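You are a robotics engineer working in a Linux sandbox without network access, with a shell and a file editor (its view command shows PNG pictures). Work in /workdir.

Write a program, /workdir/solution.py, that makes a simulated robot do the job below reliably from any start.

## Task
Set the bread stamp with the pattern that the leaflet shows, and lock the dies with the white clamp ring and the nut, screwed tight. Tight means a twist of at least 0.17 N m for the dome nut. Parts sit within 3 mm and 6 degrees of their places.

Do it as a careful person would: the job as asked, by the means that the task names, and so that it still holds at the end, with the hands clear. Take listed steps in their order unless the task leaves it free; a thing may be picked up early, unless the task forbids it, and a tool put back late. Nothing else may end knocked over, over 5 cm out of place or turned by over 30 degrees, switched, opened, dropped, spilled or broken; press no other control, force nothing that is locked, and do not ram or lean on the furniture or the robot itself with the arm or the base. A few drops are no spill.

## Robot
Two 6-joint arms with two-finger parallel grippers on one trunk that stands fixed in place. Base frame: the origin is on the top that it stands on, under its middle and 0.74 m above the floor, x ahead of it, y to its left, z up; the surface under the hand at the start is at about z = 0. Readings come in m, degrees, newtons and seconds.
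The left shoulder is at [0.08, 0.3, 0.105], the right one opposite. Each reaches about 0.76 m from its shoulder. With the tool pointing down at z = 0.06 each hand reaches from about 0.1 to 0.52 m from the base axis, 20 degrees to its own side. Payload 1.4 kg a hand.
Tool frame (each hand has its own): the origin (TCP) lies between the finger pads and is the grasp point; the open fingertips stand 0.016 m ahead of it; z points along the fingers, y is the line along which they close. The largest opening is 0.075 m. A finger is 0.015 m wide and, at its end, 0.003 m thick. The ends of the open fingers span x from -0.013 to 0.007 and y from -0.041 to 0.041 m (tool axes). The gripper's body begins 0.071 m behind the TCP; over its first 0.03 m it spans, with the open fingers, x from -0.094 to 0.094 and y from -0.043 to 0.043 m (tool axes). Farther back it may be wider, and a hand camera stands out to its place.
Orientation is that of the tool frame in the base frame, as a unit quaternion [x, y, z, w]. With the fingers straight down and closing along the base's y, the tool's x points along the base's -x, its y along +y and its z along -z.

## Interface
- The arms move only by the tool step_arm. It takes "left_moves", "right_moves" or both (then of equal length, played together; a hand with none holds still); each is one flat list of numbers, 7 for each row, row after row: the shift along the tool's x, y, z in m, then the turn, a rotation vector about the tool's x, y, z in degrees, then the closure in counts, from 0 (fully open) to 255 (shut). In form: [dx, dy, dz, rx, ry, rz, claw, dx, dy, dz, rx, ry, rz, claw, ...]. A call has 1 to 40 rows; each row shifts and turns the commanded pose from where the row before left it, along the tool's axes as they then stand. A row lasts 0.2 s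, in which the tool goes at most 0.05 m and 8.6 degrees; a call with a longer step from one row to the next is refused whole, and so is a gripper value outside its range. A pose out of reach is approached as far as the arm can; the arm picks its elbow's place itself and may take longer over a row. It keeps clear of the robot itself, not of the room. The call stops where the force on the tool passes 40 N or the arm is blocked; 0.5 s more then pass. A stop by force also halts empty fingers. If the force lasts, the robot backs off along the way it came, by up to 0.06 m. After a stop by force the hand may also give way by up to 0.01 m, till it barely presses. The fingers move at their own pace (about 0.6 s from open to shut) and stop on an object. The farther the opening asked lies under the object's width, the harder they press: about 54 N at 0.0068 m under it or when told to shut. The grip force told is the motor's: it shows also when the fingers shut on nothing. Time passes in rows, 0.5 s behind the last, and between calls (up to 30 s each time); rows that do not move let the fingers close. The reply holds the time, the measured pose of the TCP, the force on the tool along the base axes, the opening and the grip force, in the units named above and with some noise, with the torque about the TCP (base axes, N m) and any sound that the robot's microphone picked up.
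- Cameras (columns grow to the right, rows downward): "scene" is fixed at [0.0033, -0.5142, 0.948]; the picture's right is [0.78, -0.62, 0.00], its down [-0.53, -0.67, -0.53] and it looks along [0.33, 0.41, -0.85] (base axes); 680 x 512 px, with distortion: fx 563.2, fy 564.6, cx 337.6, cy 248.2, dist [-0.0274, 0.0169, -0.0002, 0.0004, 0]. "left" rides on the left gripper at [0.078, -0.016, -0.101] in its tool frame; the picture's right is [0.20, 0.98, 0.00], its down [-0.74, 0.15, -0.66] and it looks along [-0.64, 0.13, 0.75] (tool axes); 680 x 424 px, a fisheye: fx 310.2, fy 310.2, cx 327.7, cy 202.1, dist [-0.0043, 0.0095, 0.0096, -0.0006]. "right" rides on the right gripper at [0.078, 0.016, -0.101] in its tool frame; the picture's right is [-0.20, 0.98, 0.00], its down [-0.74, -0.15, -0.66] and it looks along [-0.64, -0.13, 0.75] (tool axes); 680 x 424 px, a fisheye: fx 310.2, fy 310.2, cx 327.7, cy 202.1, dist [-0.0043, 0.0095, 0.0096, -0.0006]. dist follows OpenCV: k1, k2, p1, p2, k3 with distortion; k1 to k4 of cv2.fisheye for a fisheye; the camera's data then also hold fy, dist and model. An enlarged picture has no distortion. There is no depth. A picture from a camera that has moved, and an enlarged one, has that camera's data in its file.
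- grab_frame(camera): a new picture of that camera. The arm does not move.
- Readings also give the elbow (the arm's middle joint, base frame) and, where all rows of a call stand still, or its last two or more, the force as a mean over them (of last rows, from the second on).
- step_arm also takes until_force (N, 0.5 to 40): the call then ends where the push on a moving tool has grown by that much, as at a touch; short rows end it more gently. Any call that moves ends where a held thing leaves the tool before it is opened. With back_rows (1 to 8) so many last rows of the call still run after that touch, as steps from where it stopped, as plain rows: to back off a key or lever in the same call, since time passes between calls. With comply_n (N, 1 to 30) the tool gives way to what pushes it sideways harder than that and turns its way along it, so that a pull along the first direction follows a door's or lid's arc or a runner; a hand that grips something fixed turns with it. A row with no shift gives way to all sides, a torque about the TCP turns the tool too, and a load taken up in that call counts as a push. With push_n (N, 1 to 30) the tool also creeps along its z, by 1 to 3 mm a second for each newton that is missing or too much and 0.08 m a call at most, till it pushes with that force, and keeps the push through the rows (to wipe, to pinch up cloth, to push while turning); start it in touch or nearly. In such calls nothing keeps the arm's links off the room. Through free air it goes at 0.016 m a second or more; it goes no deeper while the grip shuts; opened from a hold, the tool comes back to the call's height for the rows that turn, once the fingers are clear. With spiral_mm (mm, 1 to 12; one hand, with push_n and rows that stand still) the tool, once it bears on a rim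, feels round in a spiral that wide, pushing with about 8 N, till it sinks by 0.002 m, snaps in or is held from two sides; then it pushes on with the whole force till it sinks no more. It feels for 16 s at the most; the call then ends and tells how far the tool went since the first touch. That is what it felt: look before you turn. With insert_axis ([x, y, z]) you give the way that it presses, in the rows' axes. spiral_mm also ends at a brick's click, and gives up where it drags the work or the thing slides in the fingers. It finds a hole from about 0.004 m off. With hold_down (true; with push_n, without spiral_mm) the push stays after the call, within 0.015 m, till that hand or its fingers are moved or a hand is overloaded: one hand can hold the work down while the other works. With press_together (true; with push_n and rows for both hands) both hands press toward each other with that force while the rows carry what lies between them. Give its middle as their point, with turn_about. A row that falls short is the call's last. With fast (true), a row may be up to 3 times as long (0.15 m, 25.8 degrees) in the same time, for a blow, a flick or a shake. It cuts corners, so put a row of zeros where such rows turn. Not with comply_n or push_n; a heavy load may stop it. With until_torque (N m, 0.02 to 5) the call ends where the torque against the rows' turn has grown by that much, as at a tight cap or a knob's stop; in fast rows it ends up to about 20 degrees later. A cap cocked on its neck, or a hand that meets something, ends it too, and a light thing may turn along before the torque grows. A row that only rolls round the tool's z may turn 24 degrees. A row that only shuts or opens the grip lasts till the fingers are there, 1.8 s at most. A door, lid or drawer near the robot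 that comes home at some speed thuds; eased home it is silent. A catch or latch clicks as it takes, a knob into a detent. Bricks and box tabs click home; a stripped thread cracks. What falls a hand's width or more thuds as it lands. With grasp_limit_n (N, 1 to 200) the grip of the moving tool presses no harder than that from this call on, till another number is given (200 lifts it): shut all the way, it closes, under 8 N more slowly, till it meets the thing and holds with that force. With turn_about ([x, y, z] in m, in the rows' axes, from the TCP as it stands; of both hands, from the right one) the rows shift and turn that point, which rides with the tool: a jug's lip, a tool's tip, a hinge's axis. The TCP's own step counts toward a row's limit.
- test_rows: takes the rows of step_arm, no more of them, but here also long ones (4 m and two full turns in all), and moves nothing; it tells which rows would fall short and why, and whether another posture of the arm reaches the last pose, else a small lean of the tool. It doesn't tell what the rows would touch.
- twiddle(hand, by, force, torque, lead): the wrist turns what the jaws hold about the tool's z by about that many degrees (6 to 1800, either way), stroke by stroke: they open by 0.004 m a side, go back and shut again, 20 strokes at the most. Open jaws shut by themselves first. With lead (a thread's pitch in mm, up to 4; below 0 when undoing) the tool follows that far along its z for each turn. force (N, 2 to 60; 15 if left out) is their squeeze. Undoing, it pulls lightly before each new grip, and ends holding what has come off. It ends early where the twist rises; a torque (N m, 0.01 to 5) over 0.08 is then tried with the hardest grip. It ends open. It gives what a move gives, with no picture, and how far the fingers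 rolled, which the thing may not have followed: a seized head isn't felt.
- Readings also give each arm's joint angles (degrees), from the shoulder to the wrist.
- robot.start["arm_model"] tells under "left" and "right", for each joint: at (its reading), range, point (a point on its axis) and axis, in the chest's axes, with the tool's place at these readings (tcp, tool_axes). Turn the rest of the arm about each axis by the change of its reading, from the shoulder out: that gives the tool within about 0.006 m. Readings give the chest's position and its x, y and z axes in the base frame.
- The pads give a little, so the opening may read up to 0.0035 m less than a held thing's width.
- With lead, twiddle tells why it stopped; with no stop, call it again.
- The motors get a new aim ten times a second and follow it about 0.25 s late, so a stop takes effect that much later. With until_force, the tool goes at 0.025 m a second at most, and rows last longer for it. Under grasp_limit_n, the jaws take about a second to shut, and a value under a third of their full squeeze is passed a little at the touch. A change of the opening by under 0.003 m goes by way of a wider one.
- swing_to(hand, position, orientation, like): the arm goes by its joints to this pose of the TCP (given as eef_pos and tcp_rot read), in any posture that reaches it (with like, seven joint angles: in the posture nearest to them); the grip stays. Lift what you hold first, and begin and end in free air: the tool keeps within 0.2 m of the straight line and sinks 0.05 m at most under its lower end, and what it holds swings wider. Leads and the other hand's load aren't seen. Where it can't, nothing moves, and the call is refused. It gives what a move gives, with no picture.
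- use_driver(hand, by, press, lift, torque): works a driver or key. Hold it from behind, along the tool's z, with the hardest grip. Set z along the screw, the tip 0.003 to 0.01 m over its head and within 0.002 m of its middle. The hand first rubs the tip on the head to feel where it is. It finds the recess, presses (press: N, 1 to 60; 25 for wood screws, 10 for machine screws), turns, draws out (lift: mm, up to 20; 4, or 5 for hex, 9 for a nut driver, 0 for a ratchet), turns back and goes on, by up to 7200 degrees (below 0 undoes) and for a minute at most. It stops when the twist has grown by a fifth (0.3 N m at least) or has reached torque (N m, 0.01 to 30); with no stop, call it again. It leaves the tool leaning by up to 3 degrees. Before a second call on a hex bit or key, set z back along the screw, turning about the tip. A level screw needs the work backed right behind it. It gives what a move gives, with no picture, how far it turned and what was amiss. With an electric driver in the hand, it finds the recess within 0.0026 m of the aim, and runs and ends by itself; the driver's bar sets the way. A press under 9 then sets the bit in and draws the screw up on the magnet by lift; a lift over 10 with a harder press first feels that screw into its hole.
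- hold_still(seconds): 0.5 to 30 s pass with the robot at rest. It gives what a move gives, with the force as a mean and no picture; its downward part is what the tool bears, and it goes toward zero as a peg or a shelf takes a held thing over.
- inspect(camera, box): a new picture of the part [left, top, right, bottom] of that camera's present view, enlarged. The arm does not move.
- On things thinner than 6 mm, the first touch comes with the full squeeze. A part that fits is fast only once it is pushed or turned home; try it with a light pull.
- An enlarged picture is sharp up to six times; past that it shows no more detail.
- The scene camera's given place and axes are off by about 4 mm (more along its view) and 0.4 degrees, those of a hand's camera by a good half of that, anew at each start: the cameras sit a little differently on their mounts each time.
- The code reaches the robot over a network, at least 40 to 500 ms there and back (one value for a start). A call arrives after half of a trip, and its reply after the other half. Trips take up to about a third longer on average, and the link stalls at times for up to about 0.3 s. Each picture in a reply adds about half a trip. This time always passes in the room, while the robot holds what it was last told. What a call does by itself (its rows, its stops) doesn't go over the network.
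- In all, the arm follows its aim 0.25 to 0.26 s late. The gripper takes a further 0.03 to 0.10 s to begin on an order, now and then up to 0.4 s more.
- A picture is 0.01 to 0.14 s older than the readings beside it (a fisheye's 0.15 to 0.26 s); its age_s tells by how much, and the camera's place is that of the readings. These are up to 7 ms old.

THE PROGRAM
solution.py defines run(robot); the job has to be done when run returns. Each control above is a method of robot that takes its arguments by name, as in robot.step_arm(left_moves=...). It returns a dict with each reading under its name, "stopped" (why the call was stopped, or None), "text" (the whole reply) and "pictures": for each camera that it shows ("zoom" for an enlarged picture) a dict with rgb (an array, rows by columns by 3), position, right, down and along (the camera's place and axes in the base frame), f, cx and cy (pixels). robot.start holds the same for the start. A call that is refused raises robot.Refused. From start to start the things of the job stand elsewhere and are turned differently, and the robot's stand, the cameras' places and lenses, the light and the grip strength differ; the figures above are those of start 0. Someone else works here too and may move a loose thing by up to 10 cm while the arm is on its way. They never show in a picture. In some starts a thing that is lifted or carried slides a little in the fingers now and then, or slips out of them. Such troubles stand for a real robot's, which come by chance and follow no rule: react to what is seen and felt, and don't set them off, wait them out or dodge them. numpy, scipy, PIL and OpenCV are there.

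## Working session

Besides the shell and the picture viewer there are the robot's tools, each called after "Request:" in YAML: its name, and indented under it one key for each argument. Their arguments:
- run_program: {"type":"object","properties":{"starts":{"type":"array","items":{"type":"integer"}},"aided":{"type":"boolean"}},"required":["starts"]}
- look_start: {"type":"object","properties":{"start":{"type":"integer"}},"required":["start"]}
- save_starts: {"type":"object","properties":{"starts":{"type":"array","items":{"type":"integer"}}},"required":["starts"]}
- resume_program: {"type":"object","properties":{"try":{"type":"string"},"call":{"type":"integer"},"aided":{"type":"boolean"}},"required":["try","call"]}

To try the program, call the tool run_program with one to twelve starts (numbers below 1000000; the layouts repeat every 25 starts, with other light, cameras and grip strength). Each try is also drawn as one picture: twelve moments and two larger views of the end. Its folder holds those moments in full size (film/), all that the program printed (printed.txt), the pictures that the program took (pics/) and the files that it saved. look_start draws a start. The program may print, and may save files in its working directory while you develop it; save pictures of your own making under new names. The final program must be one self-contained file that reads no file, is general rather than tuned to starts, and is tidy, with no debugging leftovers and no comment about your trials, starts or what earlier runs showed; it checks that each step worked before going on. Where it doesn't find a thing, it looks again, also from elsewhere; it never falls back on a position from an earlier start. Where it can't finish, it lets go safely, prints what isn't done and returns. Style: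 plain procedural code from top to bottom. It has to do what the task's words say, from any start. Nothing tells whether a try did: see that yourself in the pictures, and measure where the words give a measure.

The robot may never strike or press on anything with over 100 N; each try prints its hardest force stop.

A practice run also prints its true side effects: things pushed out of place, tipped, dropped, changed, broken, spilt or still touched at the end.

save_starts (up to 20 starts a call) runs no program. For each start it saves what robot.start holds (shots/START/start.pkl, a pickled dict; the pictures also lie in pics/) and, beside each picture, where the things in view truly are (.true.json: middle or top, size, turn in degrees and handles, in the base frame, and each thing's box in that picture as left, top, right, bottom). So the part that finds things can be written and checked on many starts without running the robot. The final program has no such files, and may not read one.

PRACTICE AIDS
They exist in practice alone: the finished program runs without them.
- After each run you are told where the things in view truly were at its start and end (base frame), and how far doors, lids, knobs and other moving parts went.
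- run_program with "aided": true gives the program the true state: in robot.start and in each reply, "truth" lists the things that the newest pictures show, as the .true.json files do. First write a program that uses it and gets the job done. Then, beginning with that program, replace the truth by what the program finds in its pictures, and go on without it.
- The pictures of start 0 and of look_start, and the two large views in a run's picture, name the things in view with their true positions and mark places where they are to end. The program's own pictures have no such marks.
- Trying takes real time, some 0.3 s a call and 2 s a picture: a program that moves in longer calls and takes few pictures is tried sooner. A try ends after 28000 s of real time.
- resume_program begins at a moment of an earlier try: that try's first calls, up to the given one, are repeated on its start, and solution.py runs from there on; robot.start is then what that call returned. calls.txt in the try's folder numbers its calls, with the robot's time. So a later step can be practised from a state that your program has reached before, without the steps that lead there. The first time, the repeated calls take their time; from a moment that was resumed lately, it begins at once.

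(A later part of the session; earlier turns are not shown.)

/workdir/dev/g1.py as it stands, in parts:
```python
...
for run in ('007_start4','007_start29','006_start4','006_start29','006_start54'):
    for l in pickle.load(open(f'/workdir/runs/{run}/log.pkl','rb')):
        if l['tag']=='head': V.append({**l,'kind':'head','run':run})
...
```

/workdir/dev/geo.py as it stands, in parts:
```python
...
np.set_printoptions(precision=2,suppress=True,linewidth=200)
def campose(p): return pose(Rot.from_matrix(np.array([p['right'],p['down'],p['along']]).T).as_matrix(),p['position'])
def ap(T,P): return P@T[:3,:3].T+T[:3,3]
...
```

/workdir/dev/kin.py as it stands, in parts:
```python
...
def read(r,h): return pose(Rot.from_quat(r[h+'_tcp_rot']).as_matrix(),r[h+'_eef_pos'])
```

View /workdir/dev/a.jpg

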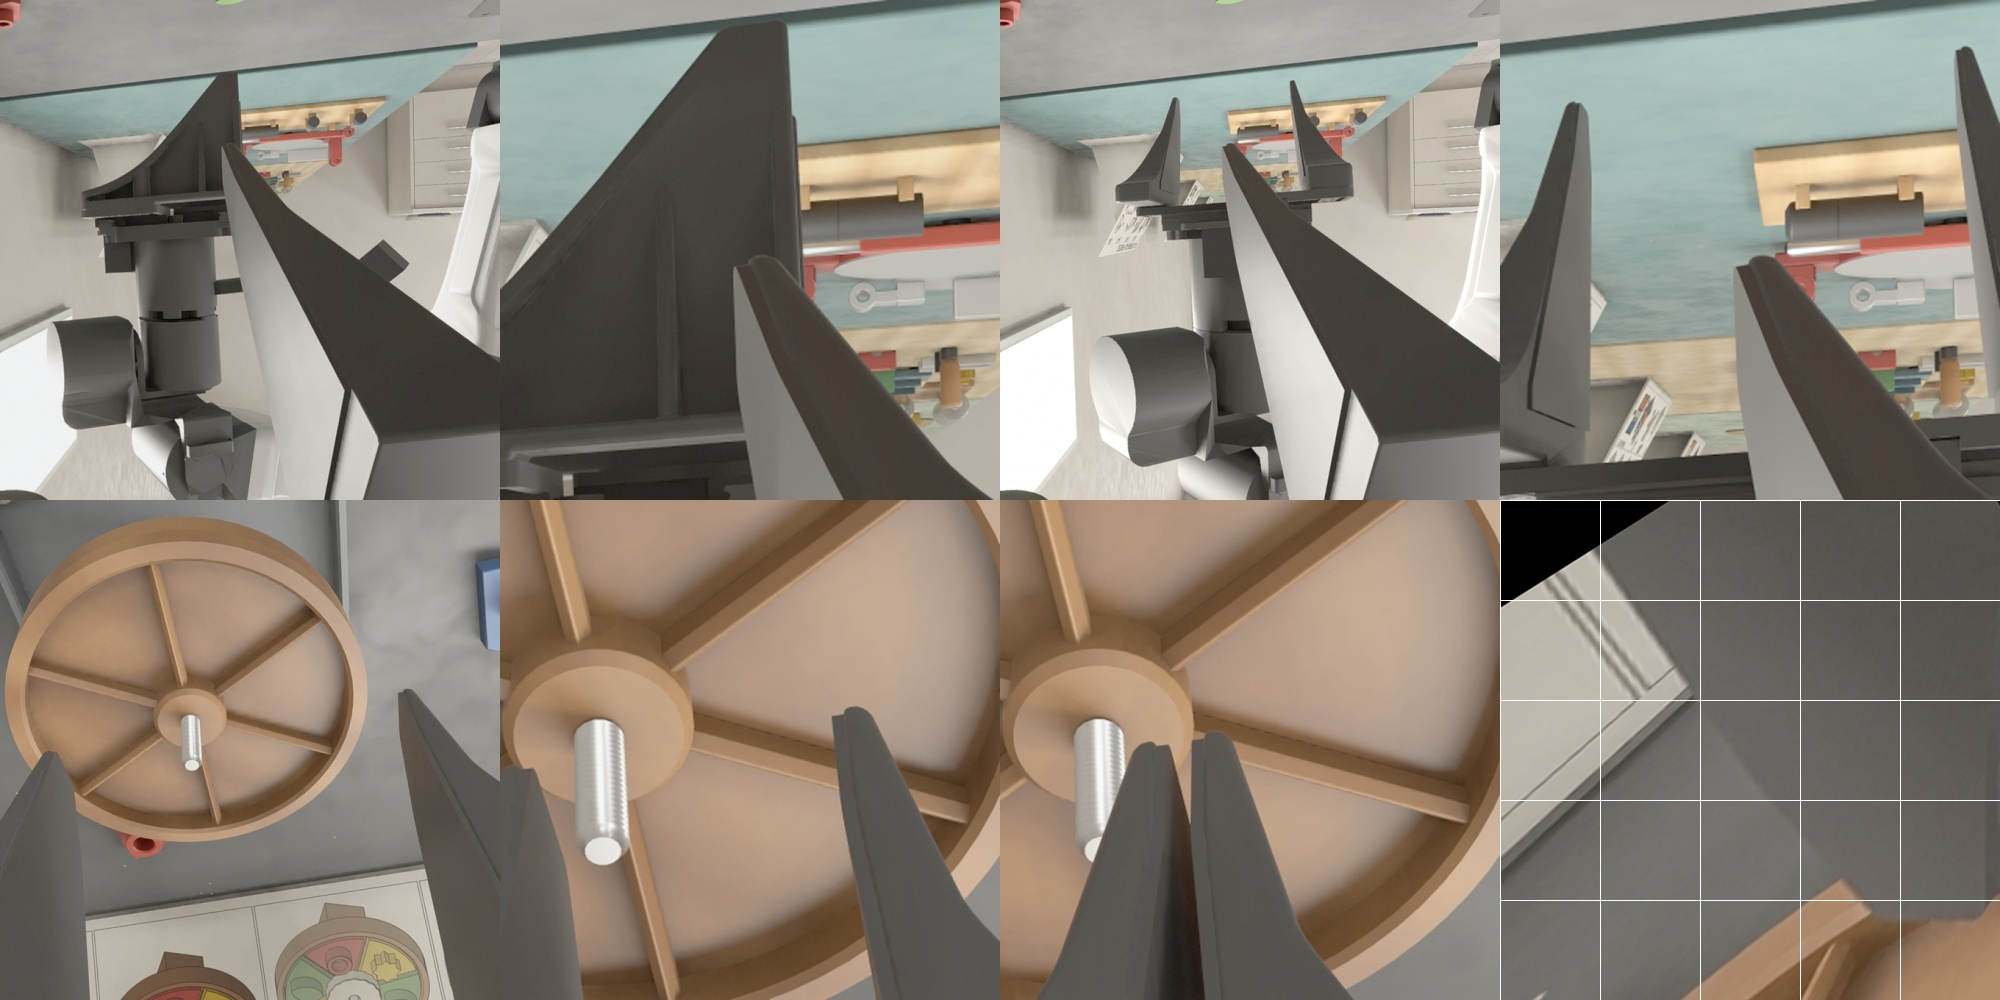

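```bash
mkdir -p /workdir/src; cd /workdir; cat > src/10_base.py <<'E'
import cv2
import numpy as np
from scipy.spatial import ConvexHull
from scipy.spatial.transform import Rotation

MM = 0.001
inv = np.linalg.inv
norm = np.linalg.norm


# ---------------------------------------------------------------- poses (4 x 4 matrices, angles in degrees)

def pose(rotation=np.eye(3), position=(0, 0, 0)):
    T = np.eye(4)
    T[:3, :3], T[:3, 3] = rotation, position
    return T


def shift(x, y, z):
    return pose(position=(x, y, z))


def turn(x, y, z):
    return pose(cv2.Rodrigues(np.radians([float(x), float(y), float(z)]))[0])


def turn_of(T):
    return Rotation.from_matrix(T[:3, :3]).as_rotvec(degrees=True)


def turn_onto(a, b):
    """The shortest turn that takes direction a to direction b."""
    axis = np.cross(a, b)
    return turn(*axis / (norm(axis) + 1e-12) * np.degrees(np.arctan2(norm(axis), np.dot(a, b))))


def apply(T, points):
    return np.asarray(points, float) @ T[:3, :3].T + T[:3, 3]


def unit(v):
    return v / (norm(v, axis=-1, keepdims=True) + 1e-12)


def wrap(angle, period=360):
    return (angle + period / 2) % period - period / 2


def bearing(v):
    return np.degrees(np.arctan2(v[1], v[0]))


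def tilt_of(T):
    return np.degrees(np.arccos(np.clip(T[2, 2], -1, 1)))


def ramp(x, zero, one):
    return np.clip((x - zero) / (one - zero), 0, 1)


E
cat > src/20_shape_tools.py <<'E'
# ---------------------------------------------------------------- shapes of the things (given in mm)

def circle(radius, count, inner=None, x=0):
    """A regular polygon; with inner, every second corner lies at that radius."""
    a = np.arange(count) * 2 * np.pi / count
    r = np.where(np.arange(count) % 2, inner or radius, radius)
    return np.c_[x + r * np.cos(a), r * np.sin(a)]


def level(outline, z):
    return np.c_[outline, np.full(len(outline), z)] * MM


def loop(points):
    return np.stack([points, np.roll(points, -1, 0)], 1)


def solid(low, high, slack=0.15):
    """A body between two outlines. It hides what lies behind its hull, less the slack."""
    planes = np.unique(np.round(ConvexHull(np.r_[low, high]).equations, 6), axis=0)
    planes[:, 3] += np.where(abs(planes[:, 2]) > 0.99, 0.1, slack) * MM
    return dict(low=low, high=high, planes=planes)


def prism(outline, bottom, top, slack=0.15):
    return solid(level(outline, bottom), level(outline, top), slack)


def piece(colour, solids, edges):
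    return dict(colour=colour, solids=solids, edges=np.concatenate(edges))


E
cat > src/30_fit.py <<'E'
# ---------------------------------------------------------------- fitting a shape to a picture

HUES = {"red": (-15, 13), "brown": (17, 33), "yellow": (36, 66), "brass": (33, 62), "green": (78, 140),
        "blue": (195, 240)}


def make_view(picture, grey):
    """A picture with its colour cast taken out, and the camera's pose as reported."""
    raw = cv2.GaussianBlur(picture["rgb"].astype(np.float32), (0, 0), 0.7)
    burnt = ramp(raw.min(2, keepdims=True), 200, 250)
    rgb = (raw / (grey + burnt * (1 - grey))).astype(np.float32)
    axes = np.array([picture["right"], picture["down"], picture["along"]]).T
    return dict(picture, rgb=rgb, hsv=cv2.cvtColor(cv2.GaussianBlur(rgb, (0, 0), 0.7) / 255, cv2.COLOR_RGB2HSV),
                pose=pose(Rotation.from_matrix(axes).as_matrix(), picture["position"]))


def project(view, points):
    """Pixels of points that are given in the camera's frame."""
    x, y, z = np.moveaxis(np.asarray(points, float), -1, 0)
    k = view.get("dist", (0, 0, 0, 0))
    if view.get("model") == "fisheye":
        r = np.hypot(x, y) + 1e-12
        a = np.minimum(np.arctan2(r, z), 1.5)
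        scale = a * (1 + k[0] * a ** 2 + k[1] * a ** 4 + k[2] * a ** 6 + k[3] * a ** 8) / r
    else:
        z = np.maximum(z, 1e-3)
        r2 = np.minimum((x * x + y * y) / (z * z), 3)
        scale = (1 + k[0] * r2 + k[1] * r2 * r2) / z
    return np.stack([view["cx"] + view["f"] * x * scale, view["cy"] + view.get("fy", view["f"]) * y * scale], -1)


def in_picture(view, pixels, border=3):
    return ((pixels >= border) & (pixels < np.array(view["rgb"].shape[1::-1]) - border - 1)).all(-1)


def sample(image, pixels):
    pixels = np.clip(pixels, -1e4, 1e4).astype(np.float32)
    return cv2.remap(image, pixels[..., 0], pixels[..., 1], cv2.INTER_LINEAR, borderMode=cv2.BORDER_REPLICATE)


def likeness(view, colour):
    """How much each pixel looks like that colour, from 0 to 1."""
    if colour not in view:
        hue, saturation, value = np.moveaxis(view["hsv"], -1, 0)
        if colour in HUES:
            low, high = HUES[colour]
            like = ramp(abs(wrap(hue - (low + high) / 2)) - (high - low) / 2, 3, -1)
            like = like * ramp(saturation, 0.12, 0.24) * ramp(value, 0.04, 0.1)
        else:
            like = ramp(saturation, 0.36, 0.22)
            if colour == "white":
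                like = like * ramp(value, 0.2, 0.95)
        view[colour] = like.astype(np.float32)
    return view[colour]


def hidden(points, shape, T, grow=0.0):
    """Which points (camera frame) lie behind the shape that stands at T."""
    back = inv(T)
    local = apply(back, points)
    rays = unit(back[:3, 3] - local)
    result = np.zeros(len(points), bool)
    for body in (body for part in shape for body in part["solids"]):
        normals, offsets = body["planes"][:, :3], body["planes"][:, 3] - grow
        slope = rays @ normals.T + 1e-12
        cut = -(local @ normals.T + offsets) / slope
        result |= np.where(slope > 0, cut, 1).min(1) > np.where(slope < 0, cut, 0).max(1).clip(0.2 * MM)
    return result


def silhouette(view, shape, T, scale=1.0):
    mask = np.zeros([int(n * scale) for n in view["rgb"].shape[:2]], np.uint8)
    for body in (body for part in shape for body in part["solids"]):
        pixels = (project(view, apply(T, [body["low"], body["high"]])) + 0.5) * scale - 0.5
        low, high = np.round(np.clip(pixels, -4000, 4000) * 8).astype(np.int32)
        for face in [low, high, *np.stack([low, high, np.roll(high, 1, 0), np.roll(low, 1, 0)], 1)]:
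            cv2.fillPoly(mask, [face], 1, shift=3)
    return mask


def edge_points(view, shape, T, blockers, spacing):
    """Points on the visible edges (shape frame), the edges' directions, and which piece each belongs to."""
    eye = inv(T)[:3, 3]
    segments, owner = [], []
    for index, part in enumerate(shape):
        found = [part["edges"]]
        for body in part["solids"]:
            low, high = body["low"], body["high"]
            facing = (np.cross(np.roll(low, -1, 0) - low, high - low) * (eye - low)).sum(1) > 0
            found.append(np.stack([low, high], 1)[facing != np.roll(facing, 1)])
        segments.append(np.concatenate(found))
        owner.append(np.full(len(segments[-1]), index))
    segments, owner = np.concatenate(segments), np.concatenate(owner)
    ends = project(view, apply(T, segments))
    run = np.r_[0, np.cumsum(norm(ends[:, 1] - ends[:, 0], axis=1).clip(1e-3, 2000))]
    index, share = np.divmod(np.interp(np.arange(spacing / 2, run[-1], spacing), run, np.arange(len(run))), 1)
    index = index.astype(int)
    along = segments[index, 1] - segments[index, 0]
    points = segments[index, 0] + along * share[:, None]
    seen = apply(T, points)
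    keep = in_picture(view, project(view, seen)) & ~hidden(seen, shape, T)
    for other, place, grow in blockers:
        keep &= ~hidden(seen, other, place, grow)
    return points[keep], unit(along[keep]), owner[index][keep]


def edge_matches(view, shape, T, points, along, owner, reach):
    """Across each edge point: the normal, and the offsets and weights of the picture's four likeliest edges."""
    pixels = project(view, apply(T, points))
    tangent = unit(project(view, apply(T, points + along * 1e-4)) - pixels)
    normal = np.c_[tangent[:, 1], -tangent[:, 0]]
    steps = np.arange(-reach - 4, reach + 5.0)
    line = pixels[:, None] + normal[:, None] * steps[:, None]
    profile = sum(sample(view["rgb"], line + k * tangent[:, None]) for k in (-1.5, 0, 1.5)) / 3
    change = norm(profile[:, 2:] - profile[:, :-2], axis=2) / (profile[:, 1:-1].mean(2) + 60)
    before, middle, after = change[:, 2:-4], change[:, 3:-3], change[:, 4:-2]
    weight = np.sqrt(ramp(middle, 0.025, 0.2)) * (middle >= before) * (middle > after)
    for index, part in enumerate(shape):
        mine = owner == index
        if part["colour"] in HUES and mine.any():
            like = sample(likeness(view, part["colour"]), line[mine])
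            maybe = 0.1 + 0.9 * np.maximum(like, ramp(profile[mine].max(2), 215, 250))
            covered = sample(silhouette(view, [part], T), line[mine][:, [reach + 1, reach + 7]]) > 0
            for side, cut in enumerate((slice(1, -7), slice(7, -1))):
                weight[mine] *= np.where(covered[:, side, None], maybe[:, cut], 1 - 0.6 * like[:, cut])
    weight *= in_picture(view, line[:, 4:-4])
    offset = steps[4:-4] + 0.5 * (before - after) / np.minimum(before - 2 * middle + after, -1e-6)
    best = np.argsort(-weight, axis=1)[:, :4]
    return normal, np.take_along_axis(offset, best, 1), np.take_along_axis(weight, best, 1)


def fit(view, shape, T, blockers=(), spread=(0.01, 3.0), reaches=(24, 12, 5, 3)):
    """Refine the pose T (camera frame) on the picture's edges.

    spread tells how far T may be off (m, degrees). Returns the pose and the share of its edges that were found.
    """
    first, random, share = T, np.random.default_rng(0), 0.0
    scale = np.repeat([spread[0], np.radians(spread[1])], 3)
    for reach in reaches:
        points, along, owner = edge_points(view, shape, T, blockers, 9 if reach > 6 else 4)
        if len(points) < 20:
            return T, 0.0
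        normal, offset, weight = edge_matches(view, shape, T, points, along, owner, reach)
        seen = apply(T, points)
        pull = view["f"] / seen[:, 2:] * np.c_[normal, -(normal * seen[:, :2]).sum(1) / seen[:, 2]]
        J = np.c_[pull, np.cross(seen - T[:3, 3], pull)] * scale
        prior = np.r_[first[:3, 3] - T[:3, 3], np.radians(turn_of(first @ inv(T)))] / scale
        x = np.zeros((40 if reach > 6 else 1, 6))
        scatter = np.linalg.cholesky(inv(J.T @ J / len(J) / (0.25 * reach) ** 2 + np.eye(6)))
        x[1:] = random.normal(size=(len(x) - 1, 6)) @ scatter.T
        for width in np.geomspace(0.3 * reach + 0.6, 0.06 * reach + 0.9, 8):
            miss = offset - (x @ J.T)[:, :, None]
            trust = weight / (1 + (miss / width) ** 2) ** 2
            pick = trust.argmax(2)[:, :, None]
            trust, miss = (np.take_along_axis(a, pick, 2)[:, :, 0] for a in (trust, miss))
            stiff = 8 * width ** 2
            system = (trust[:, None] * J.T) @ J + stiff * np.eye(6)
            x += np.linalg.solve(system, ((trust * miss) @ J + stiff * (prior - x))[:, :, None])[:, :, 0]
        best = np.argmax(trust.sum(1) - 0.5 * ((x - prior) ** 2).sum(1))
        step, share = x[best] * scale, np.mean(ramp(trust[best], 0, 0.25))
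        T = pose(turn(*np.degrees(step[3:]))[:3, :3] @ T[:3, :3], T[:3, 3] + step[:3])
    return T, share


def align(view, shape, guesses, blockers, reach):
    """Slide each guessed pose across the picture, by up to reach (m), onto the shape's colour. Best first."""
    scale = 0.25
    free = np.ones_like(silhouette(view, [], None, scale), np.float32)
    for other, place, _ in blockers:
        free[silhouette(view, other, place, scale) > 0] = 0
    like = cv2.resize(likeness(view, shape[0]["colour"]), free.shape[::-1], interpolation=cv2.INTER_AREA)
    pad = int(np.clip(reach * view["f"] * scale / max(guesses[0][2, 3], 0.05), 2, 120))
    like, free = np.pad(like * free, pad), np.pad(free, pad)
    results = []
    for T in guesses:
        inside = silhouette(view, shape, T, scale).astype(np.float32)
        band = cv2.dilate(inside, np.ones((3, 3)), iterations=2 + int(0.06 * np.sqrt(inside.sum()))) - inside
        means = [(cv2.matchTemplate(like, m, cv2.TM_CCORR) + rest * 0.15 * m.sum())
                 / (cv2.matchTemplate(free, m, cv2.TM_CCORR) + 0.15 * m.sum() + 1) for m, rest in ((inside, 0), (band, 0.5))]
        _, score, _, at = cv2.minMaxLoc(means[0] - means[1])
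        moved = T[:3, 3] + np.r_[np.array(at) - pad, 0] * T[2, 3] / (view["f"] * scale)
        results.append((score, pose(T[:3, :3], unit(moved) * norm(T[:3, 3]))))
    return [T for _, T in sorted(results, key=lambda result: -result[0])]


E
cat > dev/par.py <<'E'
import sys,pickle,time,glob
for f in ('10_base','20_shape_tools','30_fit'): exec(open(f'/workdir/src/{f}.py').read())
sys.path.insert(0,'/workdir/dev'); import kin
np.set_printoptions(precision=2,suppress=True,linewidth=200)
def die(d,kind):
    a=np.linspace(-1,1,int(d.get('n',7)))*np.radians(d['ha'])
    B=np.r_[[[d['xi'],-d['wi']]],np.c_[d['ro']*np.cos(a),d['ro']*np.sin(a)],[[d['xi'],d['wi']]]]-[33,0]
    sl=.15
    if kind=='red': P=circle(d['rr'],32,x=d['rc'])
    elif kind=='yellow': P=circle(d['sr'],16,d['sr2'],d['sc']); sl=2
    else:
        t=np.arange(24)*np.pi/12; P=np.c_[d['lc']+d['la']*np.cos(t),d['lb']*np.sign(np.sin(t))*abs(np.sin(t))**d['lp']]
    E=[loop(level(B,0)),loop(level(B,d['h'])),loop(level(P,d['H']))]
    if kind=='red': E.append(loop(level(circle(d['ri'],24,x=d['rc']),d['H']-d['rch'])))
    return [piece(kind,[prism(B,0,d['h']),prism(P,d['h'],d['H'],sl)],E)]
def head(d,kind):
    E=[loop(level(circle(r,n),z)) for r,n,z in ((56,72,d['zr']),(56,72,d['zb']),(d['ri'],72,d['zr']),(d['rh1'],24,d['zh']))]
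    S=[prism(circle(56,72),d['zb'],0),prism(circle(d['rh'],24),0,d['zh']-1.2)]
    for k in range(6):
        R=turn(0,0,30+60*k)
        E.append(apply(R,np.array([[[13,0,d['z1']],[46,0,d['z1']]],[[15,d['w0'],d['z0']],[44,d['w0'],d['z0']]],[[15,-d['w0'],d['z0']],[44,-d['w0'],d['z0']]]])*MM))
    return [piece('brown',S,E),piece('steel',[prism(circle(d['rs'],24),d['zh'],d['zs']-.9)],[loop(level(circle(d['rs2'],12),d['zs']))])]
def ring(d,kind):
    P=circle(d['r'],32,d['r2']); Q=circle(d['r']-d['c'],32,d['r2']-d['c'])
    return [piece('white',[prism(P,0,d['h']-d['c'],.9)],[loop(level(P,0)),loop(level(Q,d['h'])),loop(level(circle(d['rh'],16),d['h']))])]
def nut(d,kind):
    P=circle(d['r'],40,d['r2'])
    return [piece('brass',[prism(P,0,d['h'],1),solid(level(circle(d['d0'],20),d['h']),level(circle(d['d1'],20),d['h']+3))],[loop(level(P,0)),loop(level(P,d['h']))])]
def finger(d,w):
    out=[]
    for s in (1,-1):
        st=[np.array([[d[f'f{i}'],s*(w/2+d[f'i{i}']),d[f'z{i}']],[d[f'f{i}'],s*(w/2+d[f'o{i}']),d[f'z{i}']],[d[f'b{i}'],s*(w/2+d[f'p{i}']),d[f'z{i}']],[d[f'b{i}'],s*(w/2+d[f'i{i}']),d[f'z{i}']]])*MM for i in range(3)]
        out.append(piece('grey',[solid(st[0],st[1]),solid(st[1],st[2])],[loop(st[0])]))
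    return out
FD=dict(z0=16,f0=6,b0=-5,i0=0,o0=2.5,p0=2.5,z1=-8,f1=7,b1=-23,i1=.3,o1=7.5,p1=6,z2=-50,f2=9,b2=-58,i2=2,o2=28,p2=20)
def grey_of(p):
    im=p['rgb'].reshape(-1,3)[::7].astype(float)+1; im=im[(im.min(1)>.72*im.max(1))&(im.max(1)<245)]
    return np.median(im/im.mean(1,keepdims=True),0)
def draw(view,items,k=1,blockers=()):
    im=cv2.resize(view['rgb'][:,:,::-1].clip(0,255).astype(np.uint8),None,fx=k,fy=k,interpolation=cv2.INTER_CUBIC if k>1 else cv2.INTER_AREA)
    for shape,T in items:
        for u in project(view,apply(T,edge_points(view,shape,T,blockers,5/k)[0])): cv2.circle(im,tuple(np.round(((u+.5)*k-.5)*16).astype(int)),12,(255,255,0),-1,cv2.LINE_AA,4)
    return im
def bundle(V,fn,d,free,reaches,damp=1.,spread=(.01,5)):
    from scipy.spatial import cKDTree
    for reach in reaches:
        H=np.eye(len(free))*damp;g=np.zeros(len(free)); SH={}
        for v in V:
            view=v['view']; k=v['kind']
            if k not in SH: SH[k]=[fn(d,k)]+[fn({**d,f:d[f]+.05},k) for f in free]
            sh=SH[k][0]
            v['T'],v['q']=fit(view,sh,v['T'],v['bl'],spread,(reach,)); T=v['T']
            P,A,O=edge_points(view,sh,T,v['bl'],4); n,off,w=edge_matches(view,sh,T,P,A,O,reach)
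            tr=w/(1+(off/(.3*reach))**2)**2; j=tr.argmax(1); r=off[np.arange(len(j)),j]; w=tr.max(1); r=np.where(w>0,r,0)
            u=project(view,apply(T,P)); K=[]
            for s2 in SH[k][1:]:
                P2,A2,_=edge_points(view,s2,T,(),2); i=cKDTree(np.c_[P2,A2*.002]).query(np.c_[P,A*.002])[1]
                D=P2[i]-P; D-=A2[i]*(D*A2[i]).sum(1)[:,None]; w=w*(norm(D,axis=1)<.0004)
                K.append(((project(view,apply(T,P+D))-u)*n).sum(1)/.05)
            K=np.stack(K,1); seen=apply(T,P)
            pull=view['f']/seen[:,2:]*np.c_[n,-(n*seen[:,:2]).sum(1)/seen[:,2]]; J=np.c_[pull,np.cross(seen-T[:3,3],pull)]*np.repeat([spread[0],np.radians(spread[1])],3)
            W=np.sqrt(w)[:,None]; v['lin']=(J*W,K*W,r*W[:,0])
        for grp in set(v.get('grp',id(v)) for v in V):
            J,K,r=(np.concatenate(x) for x in zip(*[v['lin'] for v in V if v.get('grp',id(v))==grp]))
            Pj=np.linalg.solve(J.T@J+np.eye(6),J.T@K)
            H+=K.T@K-K.T@J@Pj; g+=K.T@r-Pj.T@(J.T@r)
        x=np.linalg.solve(H,g)
        for f,y in zip(free,x): d[f]+=y
    print({f:round(float(d[f]),2) for f in d},np.array([v['q'] for v in V]))
def load(runs,tag):
    V=[]
    for run in runs:
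        for l in pickle.load(open(f'/workdir/runs/{run}/log.pkl','rb')):
            if l['tag']!=tag: continue
            view=make_view(l['pic'],grey_of(l['pic'])); G=kin.read(l['r'],l['h']); w=l['r'][l['h']+'_width']*1000
            V.append(dict(view=view,G=G,h=l['h'],run=run,w=w,P=l.get('P'),truth=l['truth'],bl=[(finger(FD,w),inv(view['pose'])@G,.003)]))
    return V
E
cat > dev/g2.py <<'E'
from par import *
V=load(('007_start4','007_start29','006_start4','006_start29','006_start54'),'head')
d=dict(zr=8,zb=-9,ri=51.6,rh=11.5,rh1=10.3,zh=8.5,rs=3,rs2=2.1,zs=30.1,z1=5.4,w0=1.5,z0=3.8)
sh=head(d,0); W=shift(.34,-.12,.074)@turn(0,0,-90); t=time.time()
for v in V:
    v['kind']=0; view=v['view']
    T=align(view,sh,[inv(view['pose'])@W],v['bl'],.03)[0]
    v['T'],v['q']=fit(view,sh,T,v['bl'])
print((time.time()-t)/len(V),np.array([v['q'] for v in V]))
V=[v for v in V if v['q']>.5]
bundle(V,head,d,[k for k in d if k!='zr'],[4,4,3,3,2])
sh=head(d,0)
cv2.imwrite('/workdir/dev/a.jpg',np.hstack([draw(V[i]['view'],[(sh,V[i]['T'])],1,V[i]['bl']) for i in (1,7,-1)]))
pickle.dump([dict(G=v['G'],h=v['h'],run=v['run'],W=W,seen=v['view']['pose']@v['T'],kind='head') for v in V],open('/workdir/dev/obs_head.pkl','wb'))
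E
cd dev; rm headviews.pkl; time python3 g2.py
```

```text
0.061885770629434025 [0.95 0.9  0.93 0.93 0.92 0.82 0.95 0.83 0.96 0.92 0.98 0.95 0.94 0.82 0.95 0.82 0.89 0.93 0.26 0.95 0.84 0.7  0.9  0.97 0.29 0.98 0.89 0.82 0.9  0.93 0.31 0.97 0.9  0.64]
{'zr': 8.0, 'zb': -8.91, 'ri': 51.6, 'rh': 11.58, 'rh1': 10.29, 'zh': 8.53, 'rs': 2.98, 'rs2': 2.09, 'zs': 29.53, 'z1': 5.36, 'w0': 1.56, 'z0': 3.94} [0.92 0.87 0.91 0.94 0.94 0.8  0.94 0.84 0.94 0.9  0.96 0.95 0.96 0.79 0.93 0.82 0.87 0.91 0.95 0.83 0.7  0.9  0.94 0.98 0.88 0.82 0.9  0.92 0.96 0.89 0.66]
real	0m18.477s
user	0m31.531s
sys	0m0.597s
```

View /workdir/dev/a.jpg

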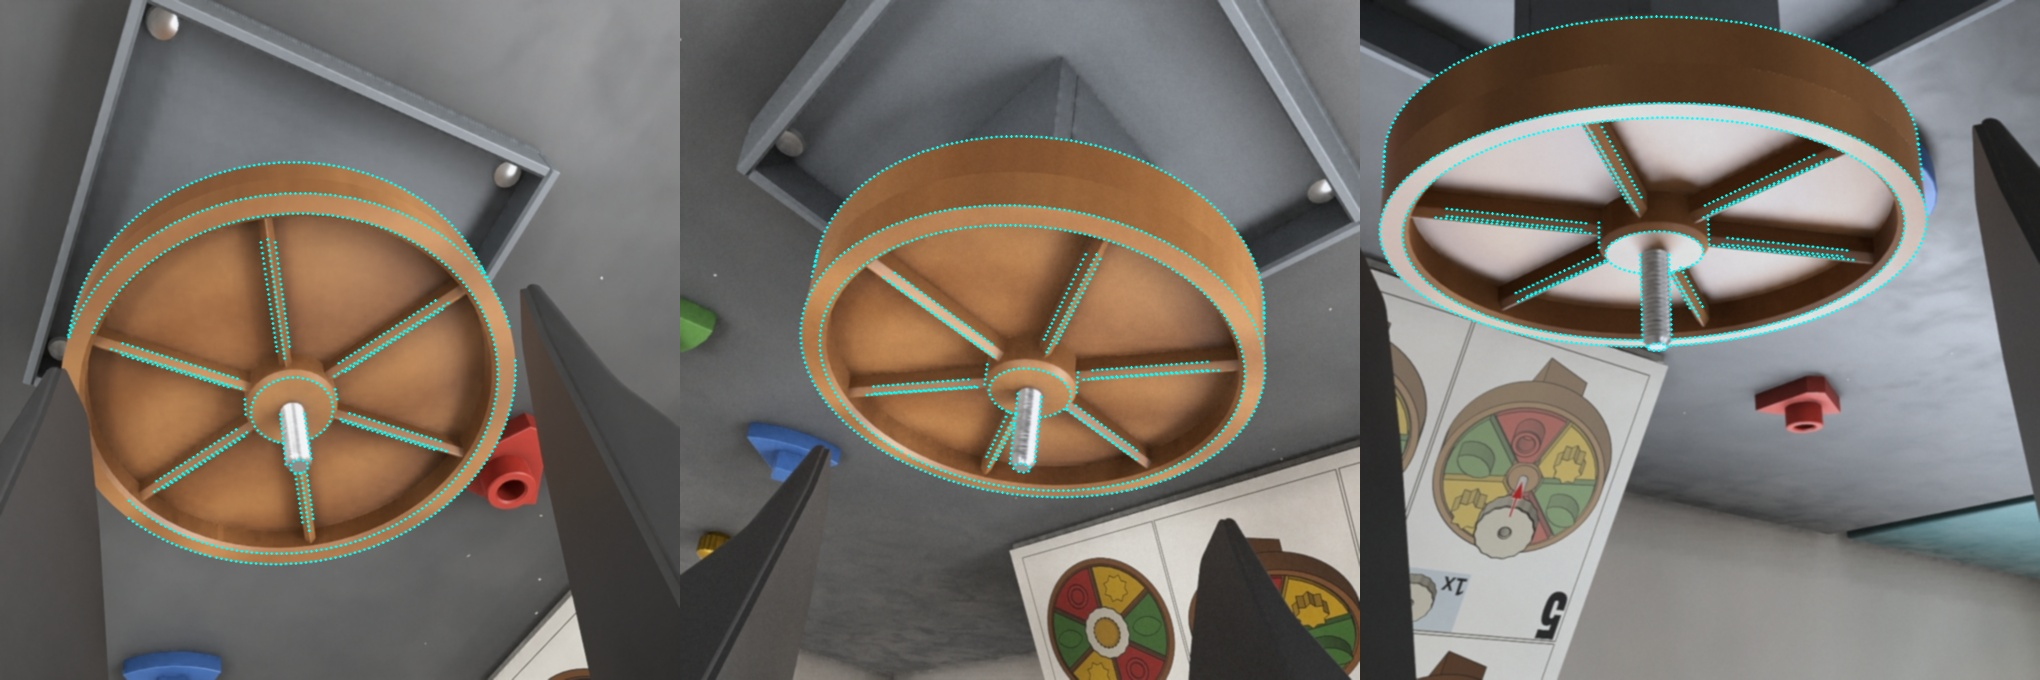

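```bash
cd /workdir; cat > dev/g3.py <<'E'
from par import *
import json
V=load(('007_start4','007_start29'),'obj')
TR=json.load(open('/workdir/shots/4/pics/000_scene.true.json'))['things']
K={'ring die':'red','leaf die':'green','sun die':'yellow','clamp ring':'ring','dome nut':'nut'}
dd=dict(ro=50,ha=27.7,xi=12,wi=4.7,h=8.5,H=20,rr=9,rc=0,ri=5,rch=.6,sr=11,sr2=8.4,sc=0,lc=0,la=12,lb=7,lp=1.2)
dr=dict(r=20,r2=19.2,c=.5,h=10,rh=4)
dn=dict(r=12,r2=11.2,h=15,d0=11,d1=8)
for v in V:
    t=min(TR,key=lambda t:norm(np.array(t['centre'])-v['P'])); k=v['kind']=K[t['name']]; view=v['view']
    sh=ring(dr,0) if k=='ring' else nut(dn,0) if k=='nut' else die(dd,k)
    v['W']=W=shift(*t['centre'][:2],0)@turn(0,0,t['yaw'])@shift(.002 if 'die' in t['name'] else 0,0,0)
    T=align(view,sh,[inv(view['pose'])@W],v['bl'],.03)[0]
    v['T'],v['q']=max([fit(view,sh,T@turn(0,0,a),v['bl']) for a in (-7,0,7)],key=lambda r:r[1])
print([(v['kind'][:2],round(float(v['q']),2)) for v in V])
V=[v for v in V if v['q']>.35]
bundle([v for v in V if v['kind'] in HUES],die,dd,[k for k in dd if k!='ro'],[12,12,8,8,6,6,4,4,3,3,2])
bundle([v for v in V if v['kind']=='ring'],ring,dr,[k for k in dr if k!='r'],[8,8,6,6,4,4,3,3,2])
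bundle([v for v in V if v['kind']=='nut'],nut,dn,['r2','h'],[8,8,6,6,4,4,3,3,2])
I=[]
for v in V:
    k=v['kind']; sh=ring(dr,0) if k=='ring' else nut(dn,0) if k=='nut' else die(dd,k)
    if sum(a==k for a,_ in I)<(2 if k in('green','ring','nut') else 1):
        u=project(v['view'],apply(v['T'],[0,0,.01])); I.append((k,cv2.getRectSubPix(draw(v['view'],[(sh,v['T'])],1.25,v['bl']),(450,450),tuple(u*1.25))))
I=[i for _,i in I]
cv2.imwrite('/workdir/dev/a.jpg',np.vstack([np.hstack(I[:4]),np.hstack(I[4:8])]))
pickle.dump([dict(G=v['G'],h=v['h'],run=v['run'],W=v['W'],seen=v['view']['pose']@v['T'],kind=v['kind']) for v in V if v['q']>.6],open('/workdir/dev/obs_obj.pkl','wb'))
E
cd dev; time python3 g3.py
```

```text
[('gr', 0.73), ('gr', 0.75), ('gr', 0.66), ('nu', 0.5), ('nu', 0.62), ('nu', 0.59), ('ye', 0.56), ('ye', 0.66), ('ye', 0.53), ('re', 0.75), ('re', 0.63), ('gr', 0.69), ('gr', 0.78), ('gr', 0.63), ('ri', 0.61), ('ri', 0.8), ('ri', 0.82), ('ye', 0.63), ('ye', 0.62), ('ye', 0.58), ('gr', 0.28), ('gr', 0.16), ('gr', 0.03), ('nu', 0.66), ('nu', 0.64), ('nu', 0.61), ('ye', 0.64), ('ye', 0.67), ('ye', 0.56), ('re', 0.76), ('re', 0.65), ('gr', 0.71), ('gr', 0.78), ('gr', 0.63), ('ri', 0.67), ('ri', 0.74), ('ri', 0.81), ('ye', 0.63), ('ye', 0.62), ('ye', 0.37)]
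{'ro': 50.0, 'ha': 27.69, 'xi': 12.25, 'wi': 4.67, 'h': 8.39, 'H': 19.41, 'rr': 8.75, 'rc': 0.01, 'ri': 5.42, 'rch': 1.02, 'sr': 10.64, 'sr2': 8.26, 'sc': 0.8, 'lc': 1.49, 'la': 12.0, 'lb': 6.81, 'lp': 0.99} [0.81 0.77 0.67 0.66 0.73 0.5  0.76 0.7  0.76 0.82 0.71 0.66 0.62 0.58 0.68 0.72 0.5  0.75 0.69 0.77 0.84 0.7  0.68 0.62 0.39]
{'r': 20.0, 'r2': 19.22, 'c': 0.31, 'h': 9.81, 'rh': 4.21} [0.64 0.85 0.84 0.63 0.8  0.83]
{'r': 12.0, 'r2': 11.28, 'h': 14.71, 'd0': 11.0, 'd1': 8.0} [0.64 0.61 0.58 0.65 0.63 0.61]
real	0m18.756s
user	0m18.426s
sys	0m0.526s
```

View /workdir/dev/a.jpg

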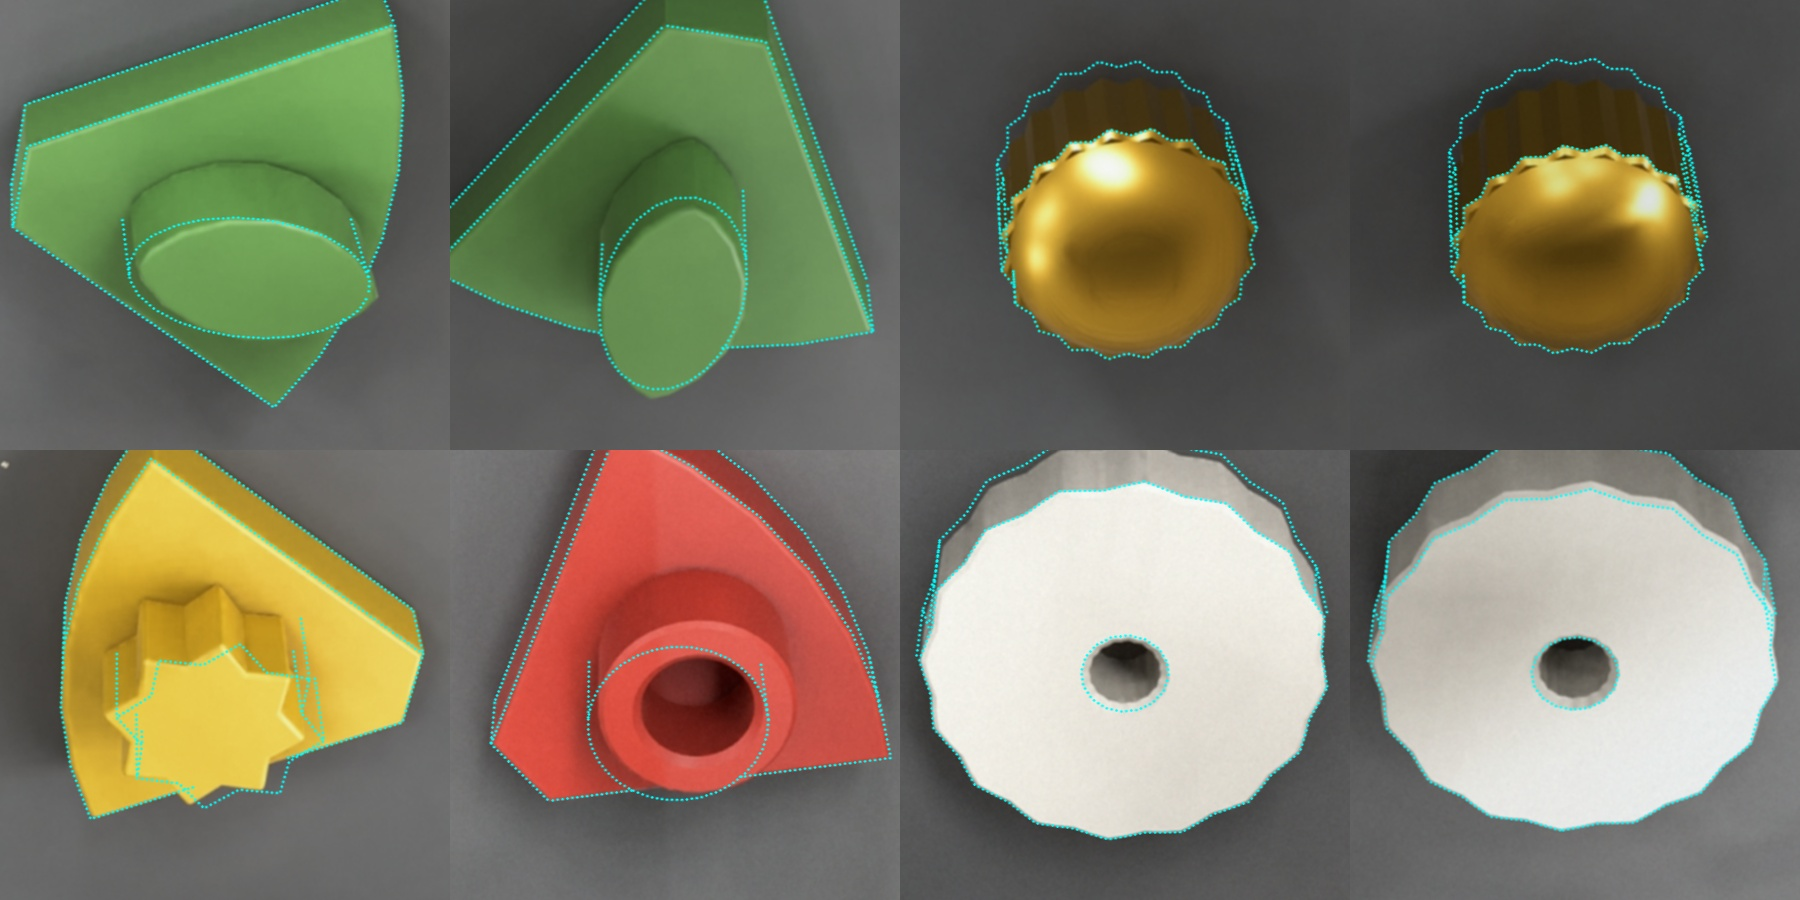

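```bash
cd /workdir/dev; python3 - <<'E'
s=open('par.py').read()
s=s.replace("t=np.arange(24)*np.pi/12; P=np.c_[d['lc']+d['la']*np.cos(t),d['lb']*np.sign(np.sin(t))*abs(np.sin(t))**d['lp']]","t=np.arange(16)*np.pi/8; P=np.c_[d['lc']+d['la']*np.cos(t),d['lb']*np.sign(np.sin(t))*abs(np.sin(t))**d['lp']]")
s=s.replace("loop(level(P,d['H']))]\n","loop(level(P,d['H']-(d['rch'] if kind=='red' else 0))),loop(level(P,d['h2']))]\n")
s=s.replace("prism(P,d['h'],d['H'],sl)","prism(P,d['h'],d['H']-(d['rch'] if kind=='red' else 0),sl)")
s=s.replace("[loop(level(P,0)),loop(level(Q,d['h'])),loop(level(circle(d['rh'],16),d['h']))]","[loop(level(P,0)),loop(level(P,d['h']-d['c'])),loop(level(circle(d['rh'],16),d['h']))]")
open('par.py','w').write(s)
s=open('g3.py').read()
s=s.replace("h=8.5,H=20,rr=9,rc=0,ri=5,rch=.6,sr=11,sr2=8.4,sc=0,lc=0,la=12,lb=7,lp=1.2","h=8.5,h2=8.5,H=19.5,rr=9.5,rc=2,ri=5.5,rch=.6,sr=10.5,sr2=8,sc=2,lc=2,la=12,lb=6.5,lp=1.3").replace("h=15,d0=11,d1=8","h=12,d0=11,d1=9.5").replace("c=.5,h=10,rh=4","c=.6,h=10,rh=4.1").replace("for k in dr if k!='r'","for k in dr if k not in('r','c')")
open('g3.py','w').write(s)
E
python3 g3.py
```

```text
[('gr', 0.82), ('gr', 0.83), ('gr', 0.67), ('nu', 0.71), ('nu', 0.68), ('nu', 0.62), ('ye', 0.81), ('ye', 0.86), ('ye', 0.72), ('re', 0.81), ('re', 0.82), ('gr', 0.78), ('gr', 0.81), ('gr', 0.74), ('ri', 0.9), ('ri', 0.92), ('ri', 0.88), ('ye', 0.8), ('ye', 0.85), ('ye', 0.7), ('gr', 0.33), ('gr', 0.19), ('gr', 0.02), ('nu', 0.69), ('nu', 0.7), ('nu', 0.69), ('ye', 0.82), ('ye', 0.86), ('ye', 0.78), ('re', 0.78), ('re', 0.83), ('gr', 0.79), ('gr', 0.8), ('gr', 0.72), ('ri', 0.89), ('ri', 0.91), ('ri', 0.88), ('ye', 0.78), ('ye', 0.84), ('ye', 0.36)]
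{'ro': 50.0, 'ha': 27.77, 'xi': 12.11, 'wi': 4.65, 'h': 8.43, 'h2': 8.28, 'H': 19.54, 'rr': 9.63, 'rc': 2.41, 'ri': 5.52, 'rch': 0.72, 'sr': 10.42, 'sr2': 7.91, 'sc': 2.37, 'lc': 2.35, 'la': 12.1, 'lb': 7.05, 'lp': 1.44} [0.95 0.88 0.75 0.87 0.81 0.8  0.89 0.88 0.85 0.89 0.86 0.81 0.86 0.76 0.88 0.82 0.82 0.87 0.87 0.85 0.91 0.83 0.81 0.86 0.76]
{'r': 20.0, 'r2': 19.23, 'c': 0.6, 'h': 9.58, 'rh': 4.28} [0.92 0.93 0.89 0.9  0.93 0.89]
{'r': 12.0, 'r2': 11.27, 'h': 10.93, 'd0': 11.0, 'd1': 9.5} [0.86 0.82 0.78 0.87 0.83 0.81]
```

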